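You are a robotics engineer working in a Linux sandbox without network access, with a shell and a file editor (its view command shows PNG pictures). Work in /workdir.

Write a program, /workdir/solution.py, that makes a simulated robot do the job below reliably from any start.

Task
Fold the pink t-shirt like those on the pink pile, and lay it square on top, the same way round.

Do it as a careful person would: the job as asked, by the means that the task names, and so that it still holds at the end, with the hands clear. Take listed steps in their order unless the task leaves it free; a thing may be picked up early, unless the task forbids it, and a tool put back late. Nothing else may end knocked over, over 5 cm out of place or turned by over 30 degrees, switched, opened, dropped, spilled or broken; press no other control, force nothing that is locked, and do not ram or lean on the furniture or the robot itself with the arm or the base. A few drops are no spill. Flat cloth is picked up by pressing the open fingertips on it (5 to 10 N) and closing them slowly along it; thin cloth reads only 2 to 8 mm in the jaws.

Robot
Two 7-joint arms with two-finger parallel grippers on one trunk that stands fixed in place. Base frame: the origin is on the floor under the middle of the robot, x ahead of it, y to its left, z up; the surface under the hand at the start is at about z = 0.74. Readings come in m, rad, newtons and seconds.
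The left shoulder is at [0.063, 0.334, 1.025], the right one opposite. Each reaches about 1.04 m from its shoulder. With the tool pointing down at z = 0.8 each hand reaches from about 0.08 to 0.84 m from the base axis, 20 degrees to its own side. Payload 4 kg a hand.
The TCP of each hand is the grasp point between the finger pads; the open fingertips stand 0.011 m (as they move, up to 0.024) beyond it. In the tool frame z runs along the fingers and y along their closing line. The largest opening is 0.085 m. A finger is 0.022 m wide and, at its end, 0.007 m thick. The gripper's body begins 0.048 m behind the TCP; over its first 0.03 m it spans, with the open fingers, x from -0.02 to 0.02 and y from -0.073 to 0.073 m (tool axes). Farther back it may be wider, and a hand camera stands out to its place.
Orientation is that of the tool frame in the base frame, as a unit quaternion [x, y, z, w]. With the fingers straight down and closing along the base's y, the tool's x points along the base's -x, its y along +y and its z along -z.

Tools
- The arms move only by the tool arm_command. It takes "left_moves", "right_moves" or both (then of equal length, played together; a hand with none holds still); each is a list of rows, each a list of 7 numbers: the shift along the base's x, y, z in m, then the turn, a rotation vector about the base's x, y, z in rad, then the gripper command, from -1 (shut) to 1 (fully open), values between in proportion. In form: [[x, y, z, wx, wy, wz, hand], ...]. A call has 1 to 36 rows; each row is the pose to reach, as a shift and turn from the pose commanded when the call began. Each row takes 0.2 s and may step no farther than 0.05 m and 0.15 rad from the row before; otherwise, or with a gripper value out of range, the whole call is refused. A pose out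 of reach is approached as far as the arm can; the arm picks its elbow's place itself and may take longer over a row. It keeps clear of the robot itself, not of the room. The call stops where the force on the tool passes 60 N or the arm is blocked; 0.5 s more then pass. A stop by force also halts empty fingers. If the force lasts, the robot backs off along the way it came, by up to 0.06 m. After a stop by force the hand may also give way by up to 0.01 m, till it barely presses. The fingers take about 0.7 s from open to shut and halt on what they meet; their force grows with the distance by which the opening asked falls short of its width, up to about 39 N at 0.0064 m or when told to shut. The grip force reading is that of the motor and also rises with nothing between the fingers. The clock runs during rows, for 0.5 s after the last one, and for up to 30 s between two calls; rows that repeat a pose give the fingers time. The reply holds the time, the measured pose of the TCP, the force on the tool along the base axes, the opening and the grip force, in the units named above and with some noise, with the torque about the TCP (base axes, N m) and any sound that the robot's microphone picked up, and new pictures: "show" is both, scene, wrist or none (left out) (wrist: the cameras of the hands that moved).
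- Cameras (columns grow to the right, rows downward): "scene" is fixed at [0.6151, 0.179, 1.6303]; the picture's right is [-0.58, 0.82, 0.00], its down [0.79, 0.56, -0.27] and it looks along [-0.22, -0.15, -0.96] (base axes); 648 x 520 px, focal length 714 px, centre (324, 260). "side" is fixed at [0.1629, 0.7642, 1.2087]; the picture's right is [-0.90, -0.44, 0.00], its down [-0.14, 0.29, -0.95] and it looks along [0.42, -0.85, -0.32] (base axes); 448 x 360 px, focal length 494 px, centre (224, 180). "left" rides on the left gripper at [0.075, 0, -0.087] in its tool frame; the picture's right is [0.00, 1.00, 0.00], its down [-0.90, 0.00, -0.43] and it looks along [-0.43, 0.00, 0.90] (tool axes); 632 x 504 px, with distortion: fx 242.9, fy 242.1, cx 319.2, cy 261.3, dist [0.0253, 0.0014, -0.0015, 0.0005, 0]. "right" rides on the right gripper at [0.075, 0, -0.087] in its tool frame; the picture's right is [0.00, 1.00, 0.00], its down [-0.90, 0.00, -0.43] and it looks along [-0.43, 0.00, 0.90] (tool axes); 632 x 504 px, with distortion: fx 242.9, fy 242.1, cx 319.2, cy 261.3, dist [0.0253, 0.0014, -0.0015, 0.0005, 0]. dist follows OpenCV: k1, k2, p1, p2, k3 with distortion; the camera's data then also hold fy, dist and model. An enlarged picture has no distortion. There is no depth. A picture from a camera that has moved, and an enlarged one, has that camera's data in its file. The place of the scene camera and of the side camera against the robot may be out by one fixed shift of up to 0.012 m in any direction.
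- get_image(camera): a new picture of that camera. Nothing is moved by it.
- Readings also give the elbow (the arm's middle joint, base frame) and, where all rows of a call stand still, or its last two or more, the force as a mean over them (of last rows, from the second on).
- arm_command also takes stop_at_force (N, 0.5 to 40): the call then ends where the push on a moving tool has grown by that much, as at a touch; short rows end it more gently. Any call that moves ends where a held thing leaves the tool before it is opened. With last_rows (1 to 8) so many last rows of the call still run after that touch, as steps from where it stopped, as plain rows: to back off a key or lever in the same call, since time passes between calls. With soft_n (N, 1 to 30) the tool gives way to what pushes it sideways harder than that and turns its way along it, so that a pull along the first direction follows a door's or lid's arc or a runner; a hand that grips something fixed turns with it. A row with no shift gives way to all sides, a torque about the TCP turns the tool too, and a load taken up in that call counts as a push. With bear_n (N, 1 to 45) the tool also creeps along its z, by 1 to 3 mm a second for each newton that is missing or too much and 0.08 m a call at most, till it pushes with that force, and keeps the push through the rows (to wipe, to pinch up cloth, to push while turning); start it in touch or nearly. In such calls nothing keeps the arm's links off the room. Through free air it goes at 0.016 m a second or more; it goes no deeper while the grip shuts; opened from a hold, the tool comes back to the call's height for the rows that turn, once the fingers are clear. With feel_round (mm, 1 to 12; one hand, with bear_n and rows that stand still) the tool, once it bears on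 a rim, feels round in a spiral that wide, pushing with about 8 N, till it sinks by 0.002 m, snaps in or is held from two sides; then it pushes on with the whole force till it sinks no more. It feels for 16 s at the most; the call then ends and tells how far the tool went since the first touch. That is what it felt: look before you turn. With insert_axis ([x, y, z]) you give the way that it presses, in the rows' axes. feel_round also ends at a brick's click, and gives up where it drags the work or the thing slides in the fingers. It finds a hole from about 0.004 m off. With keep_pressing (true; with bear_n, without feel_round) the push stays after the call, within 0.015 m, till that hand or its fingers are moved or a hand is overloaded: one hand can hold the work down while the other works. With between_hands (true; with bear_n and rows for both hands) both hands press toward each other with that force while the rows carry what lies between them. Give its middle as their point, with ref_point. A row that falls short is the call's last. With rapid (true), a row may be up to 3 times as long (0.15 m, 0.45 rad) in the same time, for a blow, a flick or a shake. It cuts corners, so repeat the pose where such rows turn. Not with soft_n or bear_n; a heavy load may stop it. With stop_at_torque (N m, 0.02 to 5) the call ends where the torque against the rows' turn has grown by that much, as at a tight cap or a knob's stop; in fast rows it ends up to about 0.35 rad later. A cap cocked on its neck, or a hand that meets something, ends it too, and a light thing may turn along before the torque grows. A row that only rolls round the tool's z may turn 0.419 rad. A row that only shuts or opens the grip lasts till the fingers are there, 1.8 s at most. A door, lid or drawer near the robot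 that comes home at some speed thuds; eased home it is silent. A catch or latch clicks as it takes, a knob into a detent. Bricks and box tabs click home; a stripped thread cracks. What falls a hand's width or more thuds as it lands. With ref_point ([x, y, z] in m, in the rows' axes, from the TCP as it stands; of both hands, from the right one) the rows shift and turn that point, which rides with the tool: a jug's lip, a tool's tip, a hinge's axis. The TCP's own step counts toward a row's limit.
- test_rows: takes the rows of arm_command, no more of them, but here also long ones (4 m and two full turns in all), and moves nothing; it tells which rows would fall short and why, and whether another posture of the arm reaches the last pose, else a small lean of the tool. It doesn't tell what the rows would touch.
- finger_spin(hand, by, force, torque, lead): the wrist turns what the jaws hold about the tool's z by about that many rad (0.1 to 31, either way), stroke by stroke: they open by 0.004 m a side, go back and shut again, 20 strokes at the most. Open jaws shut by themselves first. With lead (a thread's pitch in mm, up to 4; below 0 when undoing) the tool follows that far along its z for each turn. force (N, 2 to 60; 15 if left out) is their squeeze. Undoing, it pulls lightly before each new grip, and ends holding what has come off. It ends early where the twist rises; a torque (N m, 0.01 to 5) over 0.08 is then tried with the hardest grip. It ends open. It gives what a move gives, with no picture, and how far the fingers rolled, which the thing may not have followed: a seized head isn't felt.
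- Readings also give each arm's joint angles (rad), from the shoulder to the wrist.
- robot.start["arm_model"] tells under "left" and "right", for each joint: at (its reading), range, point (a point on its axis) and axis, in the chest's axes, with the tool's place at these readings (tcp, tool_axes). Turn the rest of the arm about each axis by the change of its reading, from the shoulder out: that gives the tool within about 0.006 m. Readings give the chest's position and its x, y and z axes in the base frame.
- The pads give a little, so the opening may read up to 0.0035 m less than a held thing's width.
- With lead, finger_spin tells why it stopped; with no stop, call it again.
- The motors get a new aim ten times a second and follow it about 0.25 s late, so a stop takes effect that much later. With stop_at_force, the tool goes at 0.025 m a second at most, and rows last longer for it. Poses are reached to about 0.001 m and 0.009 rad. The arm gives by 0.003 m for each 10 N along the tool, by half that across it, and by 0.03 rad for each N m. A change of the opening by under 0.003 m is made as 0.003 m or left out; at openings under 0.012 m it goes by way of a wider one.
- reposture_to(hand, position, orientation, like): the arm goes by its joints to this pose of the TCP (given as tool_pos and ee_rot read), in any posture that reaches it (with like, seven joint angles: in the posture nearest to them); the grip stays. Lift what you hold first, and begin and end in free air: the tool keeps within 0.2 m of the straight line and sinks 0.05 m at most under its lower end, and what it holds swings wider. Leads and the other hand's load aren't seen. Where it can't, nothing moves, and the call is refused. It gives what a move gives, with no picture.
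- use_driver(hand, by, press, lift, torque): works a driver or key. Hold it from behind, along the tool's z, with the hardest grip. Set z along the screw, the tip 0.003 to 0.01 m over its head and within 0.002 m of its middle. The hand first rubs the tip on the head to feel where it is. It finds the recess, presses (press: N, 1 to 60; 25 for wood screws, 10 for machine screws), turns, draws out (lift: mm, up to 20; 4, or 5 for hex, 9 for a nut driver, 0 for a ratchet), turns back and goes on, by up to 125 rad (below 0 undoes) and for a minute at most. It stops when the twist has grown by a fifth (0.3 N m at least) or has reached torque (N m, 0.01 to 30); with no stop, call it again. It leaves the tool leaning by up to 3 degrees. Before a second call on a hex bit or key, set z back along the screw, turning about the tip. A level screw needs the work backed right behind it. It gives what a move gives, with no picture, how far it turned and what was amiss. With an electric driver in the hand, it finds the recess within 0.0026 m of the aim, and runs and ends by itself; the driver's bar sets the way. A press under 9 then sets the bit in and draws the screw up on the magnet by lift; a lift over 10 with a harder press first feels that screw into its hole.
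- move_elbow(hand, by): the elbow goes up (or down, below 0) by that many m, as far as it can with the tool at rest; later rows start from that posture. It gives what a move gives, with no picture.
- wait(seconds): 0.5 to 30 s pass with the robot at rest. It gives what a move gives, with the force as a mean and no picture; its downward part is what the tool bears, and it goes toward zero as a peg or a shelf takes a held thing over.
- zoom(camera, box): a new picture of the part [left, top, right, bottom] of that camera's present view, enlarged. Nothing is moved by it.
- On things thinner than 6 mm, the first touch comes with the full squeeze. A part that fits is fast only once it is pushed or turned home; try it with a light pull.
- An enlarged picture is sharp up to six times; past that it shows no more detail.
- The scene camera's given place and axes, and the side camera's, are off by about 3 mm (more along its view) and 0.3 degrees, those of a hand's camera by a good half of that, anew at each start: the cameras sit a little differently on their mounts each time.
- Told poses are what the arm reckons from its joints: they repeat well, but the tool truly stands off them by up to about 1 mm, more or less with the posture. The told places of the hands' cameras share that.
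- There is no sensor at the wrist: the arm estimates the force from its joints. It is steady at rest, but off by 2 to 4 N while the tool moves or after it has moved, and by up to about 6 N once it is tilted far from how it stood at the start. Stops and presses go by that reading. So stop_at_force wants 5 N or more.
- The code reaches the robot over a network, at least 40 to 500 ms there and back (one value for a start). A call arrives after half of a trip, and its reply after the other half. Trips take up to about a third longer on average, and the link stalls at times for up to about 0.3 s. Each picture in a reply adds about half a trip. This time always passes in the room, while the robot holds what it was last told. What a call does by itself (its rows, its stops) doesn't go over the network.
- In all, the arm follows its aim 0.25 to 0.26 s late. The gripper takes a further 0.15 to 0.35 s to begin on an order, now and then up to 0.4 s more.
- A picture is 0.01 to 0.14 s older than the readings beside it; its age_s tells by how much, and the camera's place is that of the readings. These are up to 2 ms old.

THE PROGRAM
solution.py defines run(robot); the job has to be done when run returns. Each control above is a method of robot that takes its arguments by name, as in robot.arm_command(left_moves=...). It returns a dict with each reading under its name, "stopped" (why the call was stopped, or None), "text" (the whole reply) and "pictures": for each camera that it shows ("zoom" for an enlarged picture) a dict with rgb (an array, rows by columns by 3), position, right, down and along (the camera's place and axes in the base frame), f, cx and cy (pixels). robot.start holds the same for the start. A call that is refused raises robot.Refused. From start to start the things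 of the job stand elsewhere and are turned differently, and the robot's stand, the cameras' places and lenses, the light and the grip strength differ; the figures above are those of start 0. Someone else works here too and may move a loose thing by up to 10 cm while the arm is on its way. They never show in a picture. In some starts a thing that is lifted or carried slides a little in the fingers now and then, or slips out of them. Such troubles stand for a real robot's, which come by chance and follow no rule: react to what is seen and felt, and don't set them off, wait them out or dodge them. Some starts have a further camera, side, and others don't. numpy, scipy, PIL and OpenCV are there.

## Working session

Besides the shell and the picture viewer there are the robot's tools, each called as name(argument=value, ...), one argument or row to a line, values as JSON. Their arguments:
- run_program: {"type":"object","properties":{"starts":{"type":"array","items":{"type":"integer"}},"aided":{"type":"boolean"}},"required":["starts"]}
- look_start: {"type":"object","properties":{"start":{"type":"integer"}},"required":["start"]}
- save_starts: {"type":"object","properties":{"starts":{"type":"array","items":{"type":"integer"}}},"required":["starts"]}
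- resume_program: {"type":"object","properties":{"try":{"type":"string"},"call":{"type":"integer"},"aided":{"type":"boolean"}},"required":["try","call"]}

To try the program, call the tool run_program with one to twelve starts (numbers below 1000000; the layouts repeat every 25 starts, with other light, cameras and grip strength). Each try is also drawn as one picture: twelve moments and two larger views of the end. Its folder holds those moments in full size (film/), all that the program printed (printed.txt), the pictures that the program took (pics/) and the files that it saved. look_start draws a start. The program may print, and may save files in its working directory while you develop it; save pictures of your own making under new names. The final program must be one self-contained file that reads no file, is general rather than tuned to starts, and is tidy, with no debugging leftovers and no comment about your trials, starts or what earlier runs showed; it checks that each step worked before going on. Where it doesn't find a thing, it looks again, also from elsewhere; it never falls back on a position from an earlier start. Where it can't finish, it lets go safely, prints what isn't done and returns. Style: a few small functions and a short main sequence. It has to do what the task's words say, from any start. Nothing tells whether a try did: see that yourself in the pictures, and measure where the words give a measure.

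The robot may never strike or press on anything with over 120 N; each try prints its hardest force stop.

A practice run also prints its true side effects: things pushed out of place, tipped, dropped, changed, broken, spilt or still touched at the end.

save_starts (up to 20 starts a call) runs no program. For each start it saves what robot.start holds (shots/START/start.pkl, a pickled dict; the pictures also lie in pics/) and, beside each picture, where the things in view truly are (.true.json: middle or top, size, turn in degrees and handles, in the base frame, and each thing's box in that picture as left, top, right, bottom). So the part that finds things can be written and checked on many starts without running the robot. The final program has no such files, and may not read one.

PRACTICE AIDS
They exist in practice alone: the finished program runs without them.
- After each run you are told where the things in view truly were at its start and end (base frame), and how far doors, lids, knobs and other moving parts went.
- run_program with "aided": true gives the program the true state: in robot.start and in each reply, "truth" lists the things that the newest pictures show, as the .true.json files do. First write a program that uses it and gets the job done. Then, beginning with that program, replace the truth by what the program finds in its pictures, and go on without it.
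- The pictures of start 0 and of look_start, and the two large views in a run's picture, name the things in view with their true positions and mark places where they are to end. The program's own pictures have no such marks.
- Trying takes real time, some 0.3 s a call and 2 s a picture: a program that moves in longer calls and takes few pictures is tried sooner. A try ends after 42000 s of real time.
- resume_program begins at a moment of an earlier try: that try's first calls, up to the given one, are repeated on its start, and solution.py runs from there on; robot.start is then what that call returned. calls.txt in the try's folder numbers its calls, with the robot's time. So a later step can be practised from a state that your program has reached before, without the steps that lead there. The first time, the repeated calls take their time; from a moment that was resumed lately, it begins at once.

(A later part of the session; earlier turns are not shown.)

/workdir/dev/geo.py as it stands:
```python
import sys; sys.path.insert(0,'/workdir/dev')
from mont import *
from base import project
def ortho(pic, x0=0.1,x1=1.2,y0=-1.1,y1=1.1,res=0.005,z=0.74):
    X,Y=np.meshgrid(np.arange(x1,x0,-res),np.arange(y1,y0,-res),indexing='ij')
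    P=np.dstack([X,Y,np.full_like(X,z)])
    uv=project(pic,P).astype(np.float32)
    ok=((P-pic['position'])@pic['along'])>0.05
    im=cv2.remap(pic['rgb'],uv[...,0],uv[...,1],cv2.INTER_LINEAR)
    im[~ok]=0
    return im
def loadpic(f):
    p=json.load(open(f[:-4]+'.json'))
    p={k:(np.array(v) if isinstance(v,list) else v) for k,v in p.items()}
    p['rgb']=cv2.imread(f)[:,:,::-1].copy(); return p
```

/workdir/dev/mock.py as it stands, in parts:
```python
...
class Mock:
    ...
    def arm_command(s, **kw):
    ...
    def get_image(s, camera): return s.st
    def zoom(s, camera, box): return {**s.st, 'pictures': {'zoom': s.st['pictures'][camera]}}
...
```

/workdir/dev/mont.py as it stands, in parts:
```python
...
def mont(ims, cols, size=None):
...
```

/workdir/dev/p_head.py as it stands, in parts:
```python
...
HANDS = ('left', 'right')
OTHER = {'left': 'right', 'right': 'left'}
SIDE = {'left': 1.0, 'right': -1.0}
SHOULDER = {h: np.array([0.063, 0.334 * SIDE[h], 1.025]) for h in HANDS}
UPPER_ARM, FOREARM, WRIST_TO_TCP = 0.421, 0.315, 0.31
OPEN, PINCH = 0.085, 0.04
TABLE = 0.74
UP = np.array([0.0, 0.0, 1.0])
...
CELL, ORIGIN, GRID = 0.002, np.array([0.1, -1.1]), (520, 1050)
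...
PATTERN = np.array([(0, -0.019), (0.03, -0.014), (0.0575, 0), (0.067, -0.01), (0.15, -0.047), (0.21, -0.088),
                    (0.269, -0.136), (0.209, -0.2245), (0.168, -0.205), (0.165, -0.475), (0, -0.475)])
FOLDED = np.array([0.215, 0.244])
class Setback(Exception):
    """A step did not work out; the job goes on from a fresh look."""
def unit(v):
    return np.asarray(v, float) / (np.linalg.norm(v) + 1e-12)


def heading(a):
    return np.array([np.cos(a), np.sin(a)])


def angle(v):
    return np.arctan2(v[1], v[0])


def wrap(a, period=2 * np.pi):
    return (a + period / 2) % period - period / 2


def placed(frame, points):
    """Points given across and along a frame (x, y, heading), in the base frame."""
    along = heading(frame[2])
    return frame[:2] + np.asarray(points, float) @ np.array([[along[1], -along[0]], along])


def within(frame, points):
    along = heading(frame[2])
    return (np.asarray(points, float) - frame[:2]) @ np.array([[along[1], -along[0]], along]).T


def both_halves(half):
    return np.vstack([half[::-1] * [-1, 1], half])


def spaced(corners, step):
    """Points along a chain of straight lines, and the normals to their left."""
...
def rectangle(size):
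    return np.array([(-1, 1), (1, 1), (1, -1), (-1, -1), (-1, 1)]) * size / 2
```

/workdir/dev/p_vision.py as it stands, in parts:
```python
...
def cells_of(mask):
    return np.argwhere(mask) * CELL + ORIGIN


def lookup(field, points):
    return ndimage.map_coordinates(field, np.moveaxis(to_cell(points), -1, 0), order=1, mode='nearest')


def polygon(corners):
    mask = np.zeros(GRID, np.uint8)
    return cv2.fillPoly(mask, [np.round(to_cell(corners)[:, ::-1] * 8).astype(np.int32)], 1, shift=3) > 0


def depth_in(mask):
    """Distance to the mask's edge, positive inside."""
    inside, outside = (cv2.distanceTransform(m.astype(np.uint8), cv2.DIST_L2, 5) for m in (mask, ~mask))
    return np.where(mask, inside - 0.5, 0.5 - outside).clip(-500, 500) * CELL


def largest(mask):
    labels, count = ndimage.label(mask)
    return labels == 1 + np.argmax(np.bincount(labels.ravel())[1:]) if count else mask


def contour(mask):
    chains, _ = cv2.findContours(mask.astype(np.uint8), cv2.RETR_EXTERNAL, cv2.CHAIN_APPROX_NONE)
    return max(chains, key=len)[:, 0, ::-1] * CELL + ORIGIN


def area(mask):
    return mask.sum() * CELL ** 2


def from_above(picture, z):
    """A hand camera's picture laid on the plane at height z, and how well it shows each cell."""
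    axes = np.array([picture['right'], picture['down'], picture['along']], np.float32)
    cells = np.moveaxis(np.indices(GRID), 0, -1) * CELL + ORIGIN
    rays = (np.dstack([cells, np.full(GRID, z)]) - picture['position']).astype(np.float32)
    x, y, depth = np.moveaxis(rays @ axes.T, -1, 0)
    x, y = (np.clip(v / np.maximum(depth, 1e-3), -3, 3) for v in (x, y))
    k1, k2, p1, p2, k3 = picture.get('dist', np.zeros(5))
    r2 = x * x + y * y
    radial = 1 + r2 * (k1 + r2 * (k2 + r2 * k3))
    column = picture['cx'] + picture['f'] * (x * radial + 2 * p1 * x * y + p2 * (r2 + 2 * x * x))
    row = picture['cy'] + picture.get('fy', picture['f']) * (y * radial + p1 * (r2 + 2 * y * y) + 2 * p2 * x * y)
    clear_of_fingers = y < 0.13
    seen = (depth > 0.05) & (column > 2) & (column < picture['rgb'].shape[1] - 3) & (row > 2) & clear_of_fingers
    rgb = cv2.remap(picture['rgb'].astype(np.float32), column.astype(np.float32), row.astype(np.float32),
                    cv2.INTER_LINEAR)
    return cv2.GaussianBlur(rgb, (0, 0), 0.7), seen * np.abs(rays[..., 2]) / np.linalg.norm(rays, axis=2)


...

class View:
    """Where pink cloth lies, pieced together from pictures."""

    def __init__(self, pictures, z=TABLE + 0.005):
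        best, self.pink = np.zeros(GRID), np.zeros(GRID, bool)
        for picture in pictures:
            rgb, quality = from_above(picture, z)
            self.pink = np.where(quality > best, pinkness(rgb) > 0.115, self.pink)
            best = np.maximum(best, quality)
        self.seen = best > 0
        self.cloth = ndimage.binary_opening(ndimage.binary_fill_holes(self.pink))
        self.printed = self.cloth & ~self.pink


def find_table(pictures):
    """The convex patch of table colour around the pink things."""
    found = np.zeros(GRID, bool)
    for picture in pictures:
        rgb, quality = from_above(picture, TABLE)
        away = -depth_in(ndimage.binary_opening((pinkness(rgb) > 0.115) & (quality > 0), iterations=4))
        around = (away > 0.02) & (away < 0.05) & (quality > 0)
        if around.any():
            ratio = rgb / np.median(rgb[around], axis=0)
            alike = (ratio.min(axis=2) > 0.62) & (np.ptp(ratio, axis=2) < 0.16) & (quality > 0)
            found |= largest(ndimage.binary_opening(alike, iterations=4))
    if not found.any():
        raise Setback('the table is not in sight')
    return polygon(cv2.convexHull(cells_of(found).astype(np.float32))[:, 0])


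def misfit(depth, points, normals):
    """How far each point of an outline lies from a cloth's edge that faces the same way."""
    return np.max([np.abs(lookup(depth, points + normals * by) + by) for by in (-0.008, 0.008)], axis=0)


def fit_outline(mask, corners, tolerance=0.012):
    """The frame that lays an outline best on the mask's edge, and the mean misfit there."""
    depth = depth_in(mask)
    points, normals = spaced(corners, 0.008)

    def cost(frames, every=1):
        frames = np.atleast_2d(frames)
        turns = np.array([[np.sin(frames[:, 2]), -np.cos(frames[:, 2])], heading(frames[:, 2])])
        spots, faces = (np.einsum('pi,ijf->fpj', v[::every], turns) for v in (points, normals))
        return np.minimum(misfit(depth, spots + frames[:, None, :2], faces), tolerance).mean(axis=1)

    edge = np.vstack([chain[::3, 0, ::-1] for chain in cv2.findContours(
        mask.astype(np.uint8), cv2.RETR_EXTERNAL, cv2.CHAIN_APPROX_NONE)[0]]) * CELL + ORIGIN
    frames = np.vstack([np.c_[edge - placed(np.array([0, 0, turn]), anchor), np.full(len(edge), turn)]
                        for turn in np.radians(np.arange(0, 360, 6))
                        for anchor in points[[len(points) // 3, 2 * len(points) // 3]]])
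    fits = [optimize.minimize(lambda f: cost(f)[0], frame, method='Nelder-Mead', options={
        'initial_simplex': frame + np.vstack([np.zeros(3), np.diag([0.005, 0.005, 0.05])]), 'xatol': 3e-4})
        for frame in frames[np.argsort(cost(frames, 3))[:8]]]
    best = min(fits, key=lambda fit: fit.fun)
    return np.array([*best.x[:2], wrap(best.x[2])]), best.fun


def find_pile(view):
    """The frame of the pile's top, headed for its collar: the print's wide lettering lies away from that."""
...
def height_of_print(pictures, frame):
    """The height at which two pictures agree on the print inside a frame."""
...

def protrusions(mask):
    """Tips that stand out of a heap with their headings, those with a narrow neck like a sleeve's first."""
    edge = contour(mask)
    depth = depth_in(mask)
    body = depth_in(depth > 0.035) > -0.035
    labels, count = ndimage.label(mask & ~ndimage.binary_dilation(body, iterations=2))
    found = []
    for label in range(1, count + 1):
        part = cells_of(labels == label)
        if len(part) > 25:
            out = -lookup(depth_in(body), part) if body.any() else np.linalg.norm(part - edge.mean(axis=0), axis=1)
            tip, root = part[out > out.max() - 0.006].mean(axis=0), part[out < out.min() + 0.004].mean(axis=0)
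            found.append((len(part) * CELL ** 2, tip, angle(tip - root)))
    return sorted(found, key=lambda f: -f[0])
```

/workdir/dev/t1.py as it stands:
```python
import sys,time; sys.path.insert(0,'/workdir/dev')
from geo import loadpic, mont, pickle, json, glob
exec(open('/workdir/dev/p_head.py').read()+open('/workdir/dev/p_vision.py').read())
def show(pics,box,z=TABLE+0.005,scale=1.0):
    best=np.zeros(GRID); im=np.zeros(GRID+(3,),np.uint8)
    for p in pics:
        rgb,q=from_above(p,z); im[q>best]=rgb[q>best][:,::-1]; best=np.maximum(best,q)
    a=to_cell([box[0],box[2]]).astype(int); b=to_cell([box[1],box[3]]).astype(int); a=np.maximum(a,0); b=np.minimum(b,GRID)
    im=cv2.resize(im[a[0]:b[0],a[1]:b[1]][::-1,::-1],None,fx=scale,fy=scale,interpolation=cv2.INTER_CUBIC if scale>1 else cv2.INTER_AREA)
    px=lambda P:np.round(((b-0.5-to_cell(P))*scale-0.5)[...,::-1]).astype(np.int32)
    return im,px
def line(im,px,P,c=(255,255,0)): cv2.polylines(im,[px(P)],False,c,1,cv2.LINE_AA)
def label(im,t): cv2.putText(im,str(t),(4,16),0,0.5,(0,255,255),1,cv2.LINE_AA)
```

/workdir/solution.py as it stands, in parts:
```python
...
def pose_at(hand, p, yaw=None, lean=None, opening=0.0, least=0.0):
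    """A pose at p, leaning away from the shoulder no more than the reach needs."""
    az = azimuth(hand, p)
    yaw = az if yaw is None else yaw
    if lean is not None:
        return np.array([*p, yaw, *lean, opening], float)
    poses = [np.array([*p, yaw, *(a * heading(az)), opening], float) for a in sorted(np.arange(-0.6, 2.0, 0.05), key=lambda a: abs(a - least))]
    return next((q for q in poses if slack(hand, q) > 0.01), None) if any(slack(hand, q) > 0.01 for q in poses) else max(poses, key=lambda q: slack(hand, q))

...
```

View /workdir/tmp/a.png

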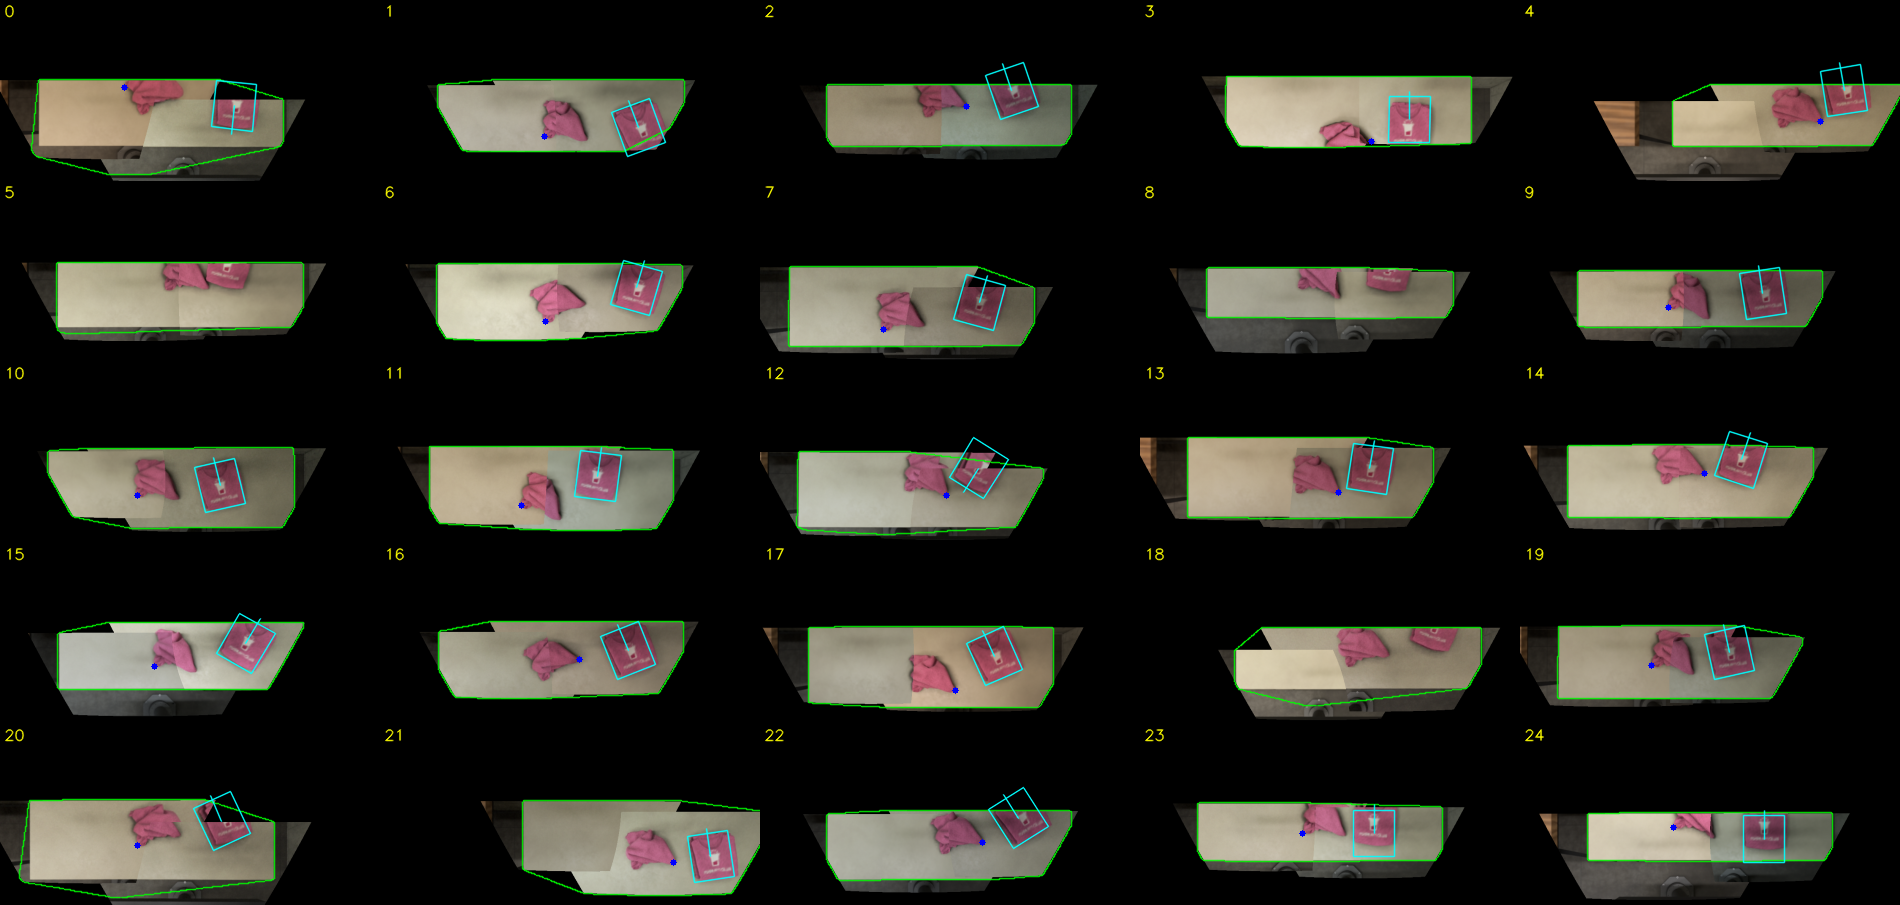

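```bash
cd /workdir; python3 - <<'E'
s=open('dev/p_vision.py').read()
s=s.replace("""            alike = (ratio.min(axis=2) > 0.62) & (np.ptp(ratio, axis=2) < 0.16) & (quality > 0)
            found |= largest(ndimage.binary_opening(alike, iterations=4))
""","""            smooth = ndimage.gaussian_gradient_magnitude(np.log(rgb.sum(axis=2) + 10), 2) < 0.02
            alike = (ratio.min(axis=2) > 0.6) & (np.ptp(ratio, axis=2) < 0.16) & smooth & (quality > 0)
            labels, _ = ndimage.label(ndimage.binary_opening(alike, iterations=3))
            votes = np.bincount(labels[around], minlength=2)[1:]
            found |= ndimage.binary_dilation(labels == 1 + np.argmax(votes), iterations=3)
""")
s=s.replace("""    def __init__(self, pictures, z=TABLE + 0.005):
        best, self.pink = np.zeros(GRID), np.zeros(GRID, bool)
        for picture in pictures:
            rgb, quality = from_above(picture, z)
""","""    def __init__(self, pictures, z=TABLE + 0.005, pile=None):
        best, self.pink = np.zeros(GRID), np.zeros(GRID, bool)
        for picture in pictures:
            rgb, quality = from_above(picture, z)
            if pile is not None:
                quality[hidden_by(pile, picture['position'], z)] = 0
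""")
s=s.replace('''class View:
''','''def hidden_by(pile, eye, z):
    """The cells at height z that the pile (x, y, heading, top) covers for an eye."""
    base = placed(pile, rectangle(FOLDED + 0.04))
    top = eye[:2] + (base - eye[:2]) * (eye[2] - z) / (eye[2] - pile[3])
    return polygon(cv2.convexHull(np.vstack([base, top]).astype(np.float32))[:, 0])


class View:
''')
i=s.index('def protrusions')
s=s[:i]+'''def protrusions(mask):
    """Tips that stand out of a heap, with their headings; those set off by notches, as a sleeve is, come first."""
    beyond = -depth_in(depth_in(mask) > min(0.035, 0.8 * depth_in(mask).max())) - 0.035
    notches = (depth_in(depth_in(mask) > -0.04) > 0.042) & ~mask
    labels, count = ndimage.label(mask & (beyond > 0.004))
    found = []
    for part in (labels == label for label in range(1, count + 1)):
        if area(part) > 1e-4:
            cells, out = cells_of(part), beyond[part]
            tip, root = cells[out > out.max() - 0.006].mean(axis=0), cells[out < out.min() + 0.004].mean(axis=0)
            found.append((area(part) * (area(notches & (depth_in(part) > -0.03)) + 2e-5), tip, angle(tip - root)))
    return [(tip, way) for _, tip, way in sorted(found, key=lambda f: -f[0])]


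def farthest(mask, near, way, radius):
    """The point of the mask's edge, within a radius of a place, that lies farthest along a direction."""
    edge = contour(mask)
    edge = edge[np.linalg.norm(edge - near, axis=1) < radius]
    if not len(edge):
        raise Setback('a corner of the t-shirt is not where it belongs')
    return edge[np.argmax(edge @ way)]


def edge_near(mask, point, way):
    """Where the mask's edge crosses the line through a point, going along a direction."""
    steps = np.arange(-0.05, 0.05, 0.001)
    inside = lookup(mask.astype(float), point + steps[:, None] * way) > 0.5
    if not inside.any():
        raise Setback('an edge of the t-shirt is not where it belongs')
    return point + steps[inside].max() * way


def shows_front(view, frame):
    return area(view.printed & polygon(placed(frame, rectangle(np.array([0.16, 0.13])) + (0, -0.14)))) > 4e-4

'''
open('dev/p_vision.py','w').write(s)
E
cat > dev/p_motion.py <<'E'

# ---------------------------------------------------------------- moving
# A pose is x, y, z of the shut fingertips, the heading of the hand's camera, the lean of the fingers toward
# x and y, and the opening.

TIP = 0.0245


def rotation(pose):
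    return (Rotation.from_rotvec([pose[5], -pose[4], 0]) * Rotation.from_rotvec([0, 0, pose[3]])
            * Rotation.from_quat([1, 0, 0, 0]))


def tcp(pose):
    return pose[:3] - TIP * rotation(pose).apply(UP)


def shifted(pose, by=(0, 0, 0), opening=None):
    return np.array([*(pose[:3] + by), *pose[3:6], pose[6] if opening is None else opening])


def azimuth(hand, point):
    return angle(np.asarray(point[:2]) - SHOULDER[hand][:2])


def distance(hand, point):
    return np.linalg.norm(np.asarray(point[:2]) - SHOULDER[hand][:2])


def arm_shape(hand, pose):
    """The reach that is left at a pose (below zero if out of reach), and balls that enclose the arm, elbow up."""
    x, y, z = rotation(pose).as_matrix().T
    tip, shoulder = pose[:3], SHOULDER[hand]
    wrist = tip - (TIP + WRIST_TO_TCP) * z
    span = np.linalg.norm(wrist - shoulder)
    rise = np.arcsin((wrist - shoulder)[2] / span) + np.arccos(
        np.clip((UPPER_ARM ** 2 + span ** 2 - FOREARM ** 2) / (2 * UPPER_ARM * span), -1, 1))
    elbow = shoulder + UPPER_ARM * np.array([*(heading(azimuth(hand, wrist)) * np.cos(rise)), np.sin(rise)])
    bend = np.arccos(np.clip(unit(wrist - elbow) @ z, -1, 1))
    slack = min(0.72 - span, span - 0.25, (1.95 - bend) * 0.3)
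    balls = [(*(tip - 0.03 * z), 0.02 + pose[6] / 2), (*(tip - 0.11 * z + 0.075 * x), 0.035),
             (*(tip - 0.2 * z + 0.05 * x), 0.045)]
    balls += [(*(tip - 0.09 * z + side * y), 0.035) for side in (-0.035, 0.035)]
    balls += [(*(tip - back * z), 0.05) for back in (0.15, 0.21, 0.27)]
    balls += [(*p, 0.052) for p in (*np.linspace(wrist, elbow, 6), *np.linspace(elbow, shoulder, 6)[1:4])]
    return slack, np.array(balls)


def gap_between(one, other):
    return np.min(np.linalg.norm(one[:, None, :3] - other[None, :, :3], axis=2) - one[:, None, 3] - other[None, :, 3])


def choose(options):
    """Of the (cost, pose) options of each hand, the cheapest that are in reach and keep the arms apart."""
    rated = {}
    for hand, listed in options.items():
        shapes = [arm_shape(hand, pose) for _, pose in listed]
        rated[hand] = sorted(((cost + 200 * max(0, 0.008 - slack), pose, balls)
                              for (cost, pose), (slack, balls) in zip(listed, shapes)), key=lambda r: r[0])[:40]
    if len(rated) == 1:
        return {hand: best[0][1] for hand, best in rated.items()}
    left, right = min(((a, b) for a in rated['left'] for b in rated['right']), key=lambda pair: (
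        pair[0][0] + pair[1][0] + 60 * max(0, 0.035 - gap_between(pair[0][2], pair[1][2]))))
    return {'left': left[1], 'right': right[1]}


def pinch_options(hand, point, closing, z=TABLE, opening=PINCH):
    """Poses with both fingertips on the surface; turning from the closing direction and leaning cost."""
    options = []
    for turn in np.arange(-1.5, 1.51, 0.15):
        for flip in (0, np.pi):
            yaw = azimuth(hand, point) + wrap(closing + np.pi / 2 + turn + flip - azimuth(hand, point))
            roll = abs(yaw - azimuth(hand, point))
            for lean in np.arange(-0.4, 0.95, 0.1) if roll < 2.0 else ():
                back = 0.011 * np.cos(lean) * np.clip(lean / 0.3, -1, 1)
                pose = [*(point + back * heading(yaw)), z + 0.011 * abs(np.sin(lean)), yaw, *(lean * heading(yaw))]
                options.append((abs(turn) + 0.6 * abs(lean) + 0.1 * roll, np.array([*pose, opening])))
    return options


def hold_options(hand, point, yaw, lean=(0, 0), opening=0.0):
    """Poses with the fingertips at a point; departing from the lean that is asked for costs."""
    out = heading(azimuth(hand, point))
    yaw = azimuth(hand, point) + np.clip(yaw - azimuth(hand, point), -2.5, 2.5)
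    return [(np.hypot(more, aside), np.array([*point, yaw, *(lean + more * out - aside * np.array([0, SIDE[hand]])),
                                              opening]))
            for more in np.arange(-0.5, 1.7, 0.1) for aside in (0, 0.2, 0.4)]


def view_pose(hand, target, height=0.5):
    """A pose from which the hand's camera has the target in the middle of what the fingers leave free."""
    out = heading(azimuth(hand, target))
    for lean in np.arange(0, 1.0, 0.05):
        eye = np.array([0.075 * np.cos(lean) - 0.11 * np.sin(lean), height + 0.075 * np.sin(lean) + 0.11 * np.cos(lean)])
        ahead = eye[0] + eye[1] * (np.tan(lean - 0.57) + np.tan(lean + 0.37)) / 2
        pose = np.array([*(target[:2] - out * ahead), TABLE + height, angle(out), *(lean * out), OPEN])
        if arm_shape(hand, pose)[0] > 0.01:
            break
    return pose


def rest_pose(hand):
    return np.array([0.4, 0.45 * SIDE[hand], 1.12, 0.3 * SIDE[hand], 0, 0, OPEN])


class Arms:
    """Both arms, moved through poses in the base frame."""

    def __init__(self, robot):
        self.robot, self.reply = robot, robot.start
        self.pose = {hand: self.measured(hand, self.reply[hand + '_grip_width']) for hand in HANDS}

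    def measured(self, hand, opening):
        turn = Rotation.from_quat(self.reply[hand + '_ee_rot'])
        z = turn.apply(UP)
        lean = unit(z[:2]) * np.arccos(np.clip(-z[2], -1, 1))
        yaw = angle((Rotation.from_rotvec([-lean[1], lean[0], 0]) * turn).apply([1, 0, 0]))
        tip = self.reply[hand + '_tool_pos'] + TIP * z
        unwound = azimuth(hand, tip) - SIDE[hand] * self.reply[hand + '_joint angles'][6]
        return np.array([*tip, unwound + wrap(yaw - unwound), *lean, opening])

    def holds(self, hand):
        return self.pose[hand][6] == 0 and self.reply[hand + '_grip_width'] > 0.0008

    def play(self, rows, **options):
        """One call through a pose per row; tells whether it ran to its end."""
        moves = {}
        for hand, poses in rows.items():
            start, back = tcp(self.pose[hand]), rotation(self.pose[hand]).inv()
            moves[hand + '_moves'] = [np.r_[tcp(p) - start, (rotation(p) * back).as_rotvec(),
                                            np.clip(2 * p[6] / OPEN - 1, -1, 1)].tolist() for p in poses]
        self.reply = self.robot.arm_command(**moves, **options)
        for hand, poses in rows.items():
            reached = self.measured(hand, poses[-1][6])
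            astray = np.linalg.norm(reached[:3] - poses[-1][:3]) > 0.005
            self.pose[hand] = reached if astray or self.reply['stopped'] or 'bear_n' in options else poses[-1]
        return not self.reply['stopped']

    def move(self, *ways, speed=0.22, pause=0, **options):
        """Through way points, each a pose for one hand or both, at about that speed."""
        rapid = speed > 0.23
        last = {hand: self.pose[hand] for way in ways for hand in way}
        rows = {hand: [] for hand in last}
        for way in ways:
            goal = {**last, **way}
            count = max(max(np.linalg.norm((goal[h] - last[h])[:3]) / (0.2 * speed),
                            (abs(goal[h][3] - last[h][3]) + np.linalg.norm((goal[h] - last[h])[4:6]))
                            / (0.25 if rapid else 0.14), 1) for h in last)
            for hand in last:
                rows[hand] += list(np.linspace(last[hand], goal[hand], int(np.ceil(count)) + 1)[1:])
            last = goal
        for hand in last:
            rows[hand] += [last[hand]] * pause
        if rapid:
            options['rapid'] = True
        return all(self.play({hand: poses[first:first + 36] for hand, poses in rows.items()}, **options)
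                   for first in range(0, len(rows[hand]), 36))

    def carry(self, *ways, **options):
        """Move with cloth in the fingers, and check that it stayed there."""
        holding = [hand for hand in HANDS if self.pose[hand][6] == 0]
        if not self.move(*ways, **options) or not all(map(self.holds, holding)):
            raise Setback('the t-shirt slipped or caught on the way')

    def pinch(self, poses):
        """Press the open fingertips on the cloth and close them along it."""
        self.move({hand: shifted(pose, 0.08 * UP) for hand, pose in poses.items()}, speed=0.5)
        if not self.move(*({hand: shifted(pose, height * UP) for hand, pose in poses.items()}
                           for height in (0.03, 0.006))):
            raise Setback('a hand met something on its way down')
        self.play({hand: [self.pose[hand]] * 2 + [shifted(self.pose[hand], opening=0)] for hand in poses}, bear_n=7)
        if not all(map(self.holds, poses)):
            raise Setback('the fingers closed on nothing')

    def release(self, hands=HANDS, opening=0.035):
        """Open the fingers and draw them out along their length."""
        opened = {hand: shifted(self.pose[hand], opening=opening) for hand in hands}
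        self.move(opened)
        self.move({hand: shifted(pose, 0.05 * (UP - rotation(pose).apply(UP))) for hand, pose in opened.items()})

    def pictures(self, poses):
        self.move(poses, speed=0.5)
        return [self.robot.get_image(camera=hand)['pictures'][hand] for hand in poses]

E
cat > dev/p_task.py <<'E'

# ---------------------------------------------------------------- the job

TOP_EDGE = both_halves(PATTERN[:5])
OUTLINE = both_halves(PATTERN)
LENGTH = -PATTERN[-1, 1]


def views_of(target, height=0.5):
    """A view pose for each hand, on its own side of the target."""
    for apart in np.arange(0.1, 0.5, 0.04):
        poses = {hand: view_pose(hand, target + (0, SIDE[hand] * apart), height) for hand in HANDS}
        if gap_between(*(arm_shape(hand, pose)[1] for hand, pose in poses.items())) > 0.06:
            break
    return poses


def nearer_hand(point):
    return min(HANDS, key=lambda hand: distance(hand, point))


def share(one, other):
    """Which hands take two points with the least stretch."""
    return min((HANDS, HANDS[::-1]), key=lambda hands: distance(hands[0], one) ** 4 + distance(hands[1], other) ** 4)


class Job:
    def __init__(self, robot):
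        self.arms = Arms(robot)
        self.pile = self.table = self.view = self.shirt = None

    def survey(self):
        """Find the table, the pile and the t-shirt."""
        pictures = self.arms.pictures({h: view_pose(h, np.array([0.47, 0.3 * SIDE[h]]), 0.52) for h in HANDS})
        pictures += self.arms.pictures({h: view_pose(h, np.array([0.75, 0.35 * SIDE[h]]), 0.52) for h in HANDS})
        self.table = find_table(pictures)
        rough = find_pile(View(pictures, TABLE + 0.03))
        self.pile = np.array([*rough, TABLE + 0.03])
        hand = nearer_hand(rough)
        close = self.arms.pictures({OTHER[hand]: rest_pose(OTHER[hand]), hand: view_pose(hand, rough[:2], 0.3)})[1]
        aside = max(pictures, key=lambda p: from_above(p, TABLE)[1][polygon(placed(rough, rectangle(FOLDED)))].min()
                    * min(0.25, np.linalg.norm((p['position'] - close['position'])[:2])))
        top = height_of_print([close, aside], rough)
        self.pile = np.array([*find_pile(View([close], top)), top])
        self.view = View(pictures, pile=self.pile)
        self.shirt = largest(self.view.cloth)
        log('pile', self.pile)

    def look(self, target, height=0.5):
        """Look at the t-shirt from above, and again from elsewhere while part of it is out of sight."""
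        pictures = self.arms.pictures(views_of(target, height))
        for _ in range(3):
            self.view = View(pictures, pile=self.pile)
            self.shirt = largest(self.view.cloth)
            near_pile = polygon(placed(self.pile, rectangle(FOLDED + 0.16)))
            cut = self.shirt & ndimage.binary_dilation(~self.view.seen, iterations=2) & ~near_pile
            if not cut.any():
                break
            pictures += self.arms.pictures(views_of(cells_of(largest(cut)).mean(axis=0), height))
        if area(self.shirt) < 0.005:
            raise Setback('the t-shirt is not in sight')

    def room(self):
        """For each cell, the distance to the table's edge or to the pile."""
        return depth_in(self.table & ~polygon(placed(self.pile, rectangle(FOLDED + 0.06))))

    def middle_of_work(self):
        """The free place on the table that is most convenient for both hands."""
        spots = np.array([(x, y) for x in np.arange(0.5, 0.7, 0.02) for y in np.arange(-0.4, 0.45, 0.02)])
        cost = 10 * np.maximum(0, 0.25 - lookup(self.room(), spots)) + np.linalg.norm(spots - (0.55, 0.05), axis=1)
        return spots[np.argmin(cost)]

    def hold(self, points, turn=0.0, leans=None):
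        """Poses that hold the cloth at these points, the hands turned by an angle from how they stand."""
        return choose({hand: hold_options(hand, point, self.arms.pose[hand][3] + turn,
                                          leans[hand] if leans else (0, 0)) for hand, point in points.items()})

    def hang_and_lay(self, final, hanging, drag=0.07):
        """Lift the cloth by both hands, then draw it down on the table up to the frame given."""
        arms = self.arms
        left, right = (arms.pose[hand][:3] for hand in HANDS)
        gap, line = self.gap, angle(left - right)
        turn = wrap(final[2] + np.pi / 2 - line, np.pi) if self.either else wrap(final[3] - line)
        begin = final[:2] - heading(final[2]) * (hanging + drag)

        def pair(middle, z, part=1.0):
            half = heading(line + turn * part) * gap / 2
            return self.hold({hand: np.array([*(middle + SIDE[hand] * half), z]) for hand in HANDS}, turn * part)

        now, top = (left + right) / 2, TABLE + hanging + 0.03
        rising = [pair(now[:2] + (begin - now[:2]) * part ** 2, now[2] + (top + 0.03 - now[2]) * min(1, 1.4 * part), part)
                  for part in (0.3, 0.65, 1)]
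        laying = [pair(begin + (final[:2] - begin) * part, TABLE + (top - TABLE) * height + 0.012)
                  for part, height in ((0.25, 0.76), (0.6, 0.36), (0.9, 0.04), (1, 0))]
        arms.carry(*rising, speed=0.35, pause=1)
        arms.carry(*laying)
        arms.release()

    def trail(self, hand, middle):
        """Hang the t-shirt from one hand and trail it, so that its lowest point lies free; the other hand takes that."""
        arms, other = self.arms, OTHER[hand]
        way = heading(-SIDE[hand] * -2.2)
        begin = middle + (0.12, -SIDE[hand] * 0.12)
        arms.carry({hand: shifted(arms.pose[hand], 0.1 * UP)}, self.hold({hand: np.array([*begin, TABLE + 0.55])}),
                   speed=0.4)
        end = np.array([*(begin + 0.46 * way), TABLE + 0.17])
        arms.carry({**self.hold({hand: end}), other: view_pose(other, begin + 0.02 * way, 0.4)})
        view = View([arms.robot.get_image(camera=other)['pictures'][other]], pile=self.pile)
        strip = largest(view.cloth)
        if area(strip) < 0.003:
            raise Setback('the end of the hanging t-shirt is not in sight')
        cells = cells_of(strip)
        out = np.linalg.norm(cells - end[:2], axis=1) * ((cells - end[:2]) @ way < 0)
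        tip = cells[np.argmax(out)]
        inward = unit(cells[np.linalg.norm(cells - tip, axis=1) < 0.04].mean(axis=0) - tip)
        log('far end', tip, inward)
        arms.pinch({other: choose({other: pinch_options(other, tip + 0.02 * inward, angle(inward)),
                                   hand: [(0, arms.pose[hand])]})[other]})

    def stretch(self, middle):
        """Lift the cloth between both hands and draw it taut; gives the length between them."""
        arms = self.arms
        left, right = (arms.pose[hand][:3] for hand in HANDS)
        turn = wrap(np.pi / 2 - angle(left - right))

        def pair(gap, turn=0.0):
            return self.hold({h: np.array([middle[0], middle[1] + SIDE[h] * gap / 2, TABLE + 0.3]) for h in HANDS}, turn)

        arms.carry(pair(np.linalg.norm(left - right), turn), speed=0.35)
        arms.move({h: shifted(arms.pose[h], (0, SIDE[h] * 0.08, 0)) for h in HANDS}, speed=0.05, stop_at_force=6)
        if not all(map(arms.holds, HANDS)):
            raise Setback('the t-shirt slipped while it was drawn taut')
        return np.linalg.norm(arms.pose['left'][:3] - arms.pose['right'][:3])

    def shake_out(self, attempt=0):
        """Lay the t-shirt down drawn out between an end and the end farthest from it, which spreads its top."""
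        arms, middle = self.arms, self.middle_of_work()
        tips = protrusions(self.shirt)
        tip, way = tips[attempt % len(tips)]
        hand = 'right' if distance('right', tip) < 0.85 else 'left'
        log('middle', middle, 'tip', tip, way)
        arms.move({OTHER[hand]: rest_pose(OTHER[hand])}, speed=0.5)
        arms.pinch(choose({hand: pinch_options(hand, tip - 0.018 * heading(way), way + np.pi / 2)}))
        self.trail(hand, middle)
        self.gap, self.either = self.stretch(middle + (0.1, 0)) - 0.025, True
        log('gap', self.gap)
        near = cells_of(self.table)[:, 0].min()
        self.hang_and_lay(np.array([max(0.36, near + 0.04), middle[1], np.pi]), 0.3, 0.08)
        self.look(middle)

    def plan_flat(self, grips, turn_over):
        """Where to lay the t-shirt, so that it has room and the hands reach all that is to be folded."""
        room, best = self.room(), (np.inf, None)
        edge = spaced(OUTLINE, 0.04)[0]
        for way in np.radians(np.arange(70, 211, 10) if turn_over else np.arange(-110, 91, 10)):
            for middle in ((x, y) for x in np.arange(0.46, 0.73, 0.02) for y in np.arange(-0.3, 0.45, 0.02)):
                frame = np.array([*(middle + heading(way) * LENGTH / 2), way])
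                cost = 30 * max(0, 0.015 - lookup(room, placed(frame, edge)).min())
                if cost >= best[0]:
                    continue
                sides = {h: SIDE[h] * (1 if turn_over else -1) for h in HANDS}
                far = [distance(h, placed(frame, grips * (sides[h], 1))) for h in HANDS]
                far += [distance(h, placed(frame, grips * (sides[h], 1) - (0, 0.5))) - 0.08 for h in HANDS]
                for side in (-1, 1):
                    points = placed(frame, np.array([(0.25, -0.16), (0.16, -0.455)]) * (side, 1))
                    far += [distance(h, p) for h, p in zip(share(*points), points)]
                cost += 10 * np.sum(np.maximum(0, np.array(far) - 0.68) ** 2) + 0.15 * abs(np.cos(way))
                cost += 10 * np.sum(np.maximum(0, 0.36 - np.array(far)) ** 2)
                best = min(best, (cost, frame), key=lambda b: b[0])
        log('plan', best)
        return best[1]

    def lay_flat(self, collar):
        """Hang the t-shirt by its shoulders and lay it on its front."""
        arms, turn_over = self.arms, shows_front(self.view, collar)
        grip = np.array([V['shoulder'], np.interp(V['shoulder'], *PATTERN[:7].T)])
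        outward = {side: unit(placed(collar, (side * 0.45, 0.9)) - collar[:2]) for side in (-1, 1)}
        edges = {side: edge_near(self.shirt, placed(collar, grip * (side, 1)), outward[side]) for side in (-1, 1)}
        side_of = dict(zip(share(edges[-1], edges[1]), (-1, 1)))
        swapped = side_of['left'] == 1
        log('front up', turn_over, 'swapped', swapped)
        turn_over = turn_over != swapped
        flat = self.plan_flat(grip, turn_over)
        arms.pinch(choose({h: pinch_options(h, edges[s] - 0.012 * outward[s], angle(outward[s]))
                           for h, s in side_of.items()}))
        self.gap, self.either = 2 * (grip[0] - 0.014) - 0.004, False
        line = flat[2] + (-np.pi / 2 if turn_over else np.pi / 2)
        self.hang_and_lay(np.array([*placed(flat, (0, grip[1] - 0.03)), flat[2], line]), LENGTH + grip[1] - 0.03)
        self.look(placed(flat, (0, -LENGTH / 2)))

    def fold(self, edges, crease, way, layers):
        """Take two points of an edge over the crease, a line through a point square to the direction of the fold."""
        arms, bite = self.arms, V['bite']
        points = dict(zip(share(*edges), edges))
        arms.pinch(choose({h: pinch_options(h, p + (bite - PINCH / 2) * way, angle(way)) for h, p in points.items()}))
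        crease = crease - way * V['drag']
        ways = []
        for part, height in ((0.25, 0.5), (0.5, 0.75), (0.75, 0.55), (1, 0)):
            spots = {}
            for hand, point in points.items():
                start = arms.pose[hand][:2]
                free = (crease - point) @ way - bite + V['drag']
                end = point + way * ((crease - point) @ way + free - 0.0015 * layers)
                spots[hand] = np.array([*(start + (end - start) * part),
                                        TABLE + max(height * free, 0.012 + 0.003 * layers)])
            ways.append(self.hold(spots, leans={h: -way * V['pitch'] * part for h in HANDS}))
        arms.carry(*ways, speed=0.15)
        arms.release()

    def fold_side(self, frame, side, width):
        out = placed(frame, (side, 0)) - frame[:2]
        along = heading(frame[2])
        cuff = farthest(self.shirt, placed(frame, (side * 0.25, -0.16)), out, 0.13)
        sleeve = edge_near(self.shirt, cuff - 0.025 * along, out)
        hem = edge_near(self.shirt, placed(frame, (side * 0.125, -LENGTH)), -along)
        corner = edge_near(self.shirt, hem + 0.04 * out + 0.022 * along, out)
        log('side', side, within(frame, [cuff, sleeve, hem, corner]))
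        self.fold([sleeve, corner], placed(frame, (side * width, 0)), -out, 2)
        self.look(placed(frame, (0, -LENGTH / 2)))

    def fold_half(self, frame):
        along = heading(frame[2])
        edges = [edge_near(self.shirt, placed(frame, (side * 0.085, -0.02)), along) for side in (-1, 1)]
        self.fold(edges, placed(frame, (0, -LENGTH / 2)), -along, 6)
        self.look(placed(frame, (0, -0.75 * LENGTH)), 0.35)


def body_frame(mask, frame, half=0.13):
    """The frame of a flat t-shirt, refined on its collar and hem."""
    depth = depth_in(mask)
    parts = [spaced(both_halves(PATTERN[:4]), 0.006), spaced(np.array([(half, -LENGTH), (-half, -LENGTH)]), 0.012)]
    points, normals = (np.vstack(p) for p in zip(*parts))
    return optimize.minimize(
        lambda f: np.minimum(misfit(depth, placed(f, points), placed(f, normals) - f[:2]), 0.02).mean(), frame,
        method='Nelder-Mead', options={'initial_simplex': frame + np.vstack([np.zeros(3), np.diag([0.01, 0.01, 0.03])])}).x


def run(robot):
    job = Job(robot)
    try:
        job.survey()
        job.shake_out()
        collar, error = fit_outline(job.shirt, TOP_EDGE)
        log('collar', collar, error)
        if error > 0.007:
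            raise Setback('no collar')
        job.lay_flat(collar)
        frame, error = fit_outline(job.shirt, OUTLINE, 0.02)
        log('flat', frame, error, shows_front(job.view, frame))
        if error > 0.013:
            raise Setback('not flat')
        first = 1 if placed(frame, (1, 0))[0] > frame[0] else -1
        job.fold_side(frame, first, FOLDED[0] / 2)
        frame = body_frame(job.shirt, frame, 0.09)
        job.fold_side(frame, -first, FOLDED[0] / 2)
        frame = body_frame(job.shirt, frame, 0.09)
        job.fold_half(frame)
    except Setback as setback:
        print('not done:', setback)
E
cat > dev/p_debug.py <<'E'

import time as _time
_T0 = _time.time()
def log(*a):
    with open('log.txt', 'a') as f:
        print(*[np.round(x, 3).tolist() if isinstance(x, (np.ndarray, float, np.floating)) else x for x in a], file=f)
class _Spy:
    def __init__(s, r): s.r, s.start, s.Refused, s.n = r, r.start, r.Refused, 0
    def __getattr__(s, name):
        def call(**kw):
            R = getattr(s.r, name)(**kw); s.n += 1
            if name == 'arm_command':
                rows = len(kw.get('left_moves') or kw.get('right_moves'))
                log(f"#{s.n} t={R['clock']:.1f} real={_time.time()-_T0:.0f} rows={rows}", *[k for k in kw if 'moves' not in k],
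                    *[f"| {h[0]}:{R[h+'_tool_pos']} F{R[h+'_force']} w{R[h+'_grip_width']} e{np.round(R[h+'_elbow'],2).tolist()} q7 {R[h+'_joint angles'][6]}" for h in HANDS if h + '_moves' in kw],
                    'STOP ' + R['stopped'][:130] if R['stopped'] else '', *['NOTE ' + l[:200] for l in R['text'].split('\n') if 'reach' in l or 'sound' in l or 'short' in l or 'slip' in l or 'slid' in l])
            else:
                log(f"#{s.n} {name} {kw}")
                for t in R.get('truth') or []:
                    log('   truth', *([t['own_corners'], t['neck'], t['lies_open'], t['top_z'], t['corners']] if 'own_corners' in t else [t['centre'], t['yaw']]))
            return R
        return call
_run = run
def run(robot):
    global V
    k = IDS.get(robot.start['left_tool_pos'][0], 0)
    V = variant(k); log('variant', k, V)
    _run(_Spy(robot))
E
cat > dev/p_var.py <<E
IDS = $(cat dev/ids.txt)
E
cat >> dev/p_var.py <<'E'
def variant(k):
    i = [0, 1, 2, 4, 5, 8, 10, 15, 19, 21, 3, 24].index(k)
    return dict(shoulder=[0.12, 0.15, 0.18, 0.21][i % 4], bite=[0.03, 0.022, 0.03][i // 4], pitch=[0.6, 0.6, 0.0][i // 4], drag=0.012)
E
cat > dev/build.sh <<'E'
cd /workdir; cat dev/p_head.py dev/p_vision.py dev/p_motion.py dev/p_task.py dev/p_debug.py dev/p_var.py > solution.py
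E
sh dev/build.sh
cat > dev/t3.py <<'E'
from t1 import *
import re
ims=[]
for s in [0, 1, 2, 6, 8, 15, 16, 22, 24, 9, 25, 26]:
    fs=sorted(glob.glob(f'runs/005_start{s}/pics/*zoom.png'))
    n=int(fs[1].split('/')[-1][:3]); p=loadpic(f'runs/005_start{s}/pics/{n-1:03d}_left.png')
    v=View([p]); m=largest(v.cloth)
    im,px=show([p],(0.3,0.85,-0.2,0.5),scale=1.0)
    t0=time.time()
    f,e=fit_outline(m,both_halves(PATTERN[:5])); line(im,px,placed(f,both_halves(PATTERN[:9])))
    label(im,f'{s} {e:.4f} {shows_front(v,f)} {time.time()-t0:.1f}'); ims.append(im)
cv2.imwrite('tmp/a.png',mont(ims,4))
E
python3 dev/t3.py
```

```text
(no output)
```

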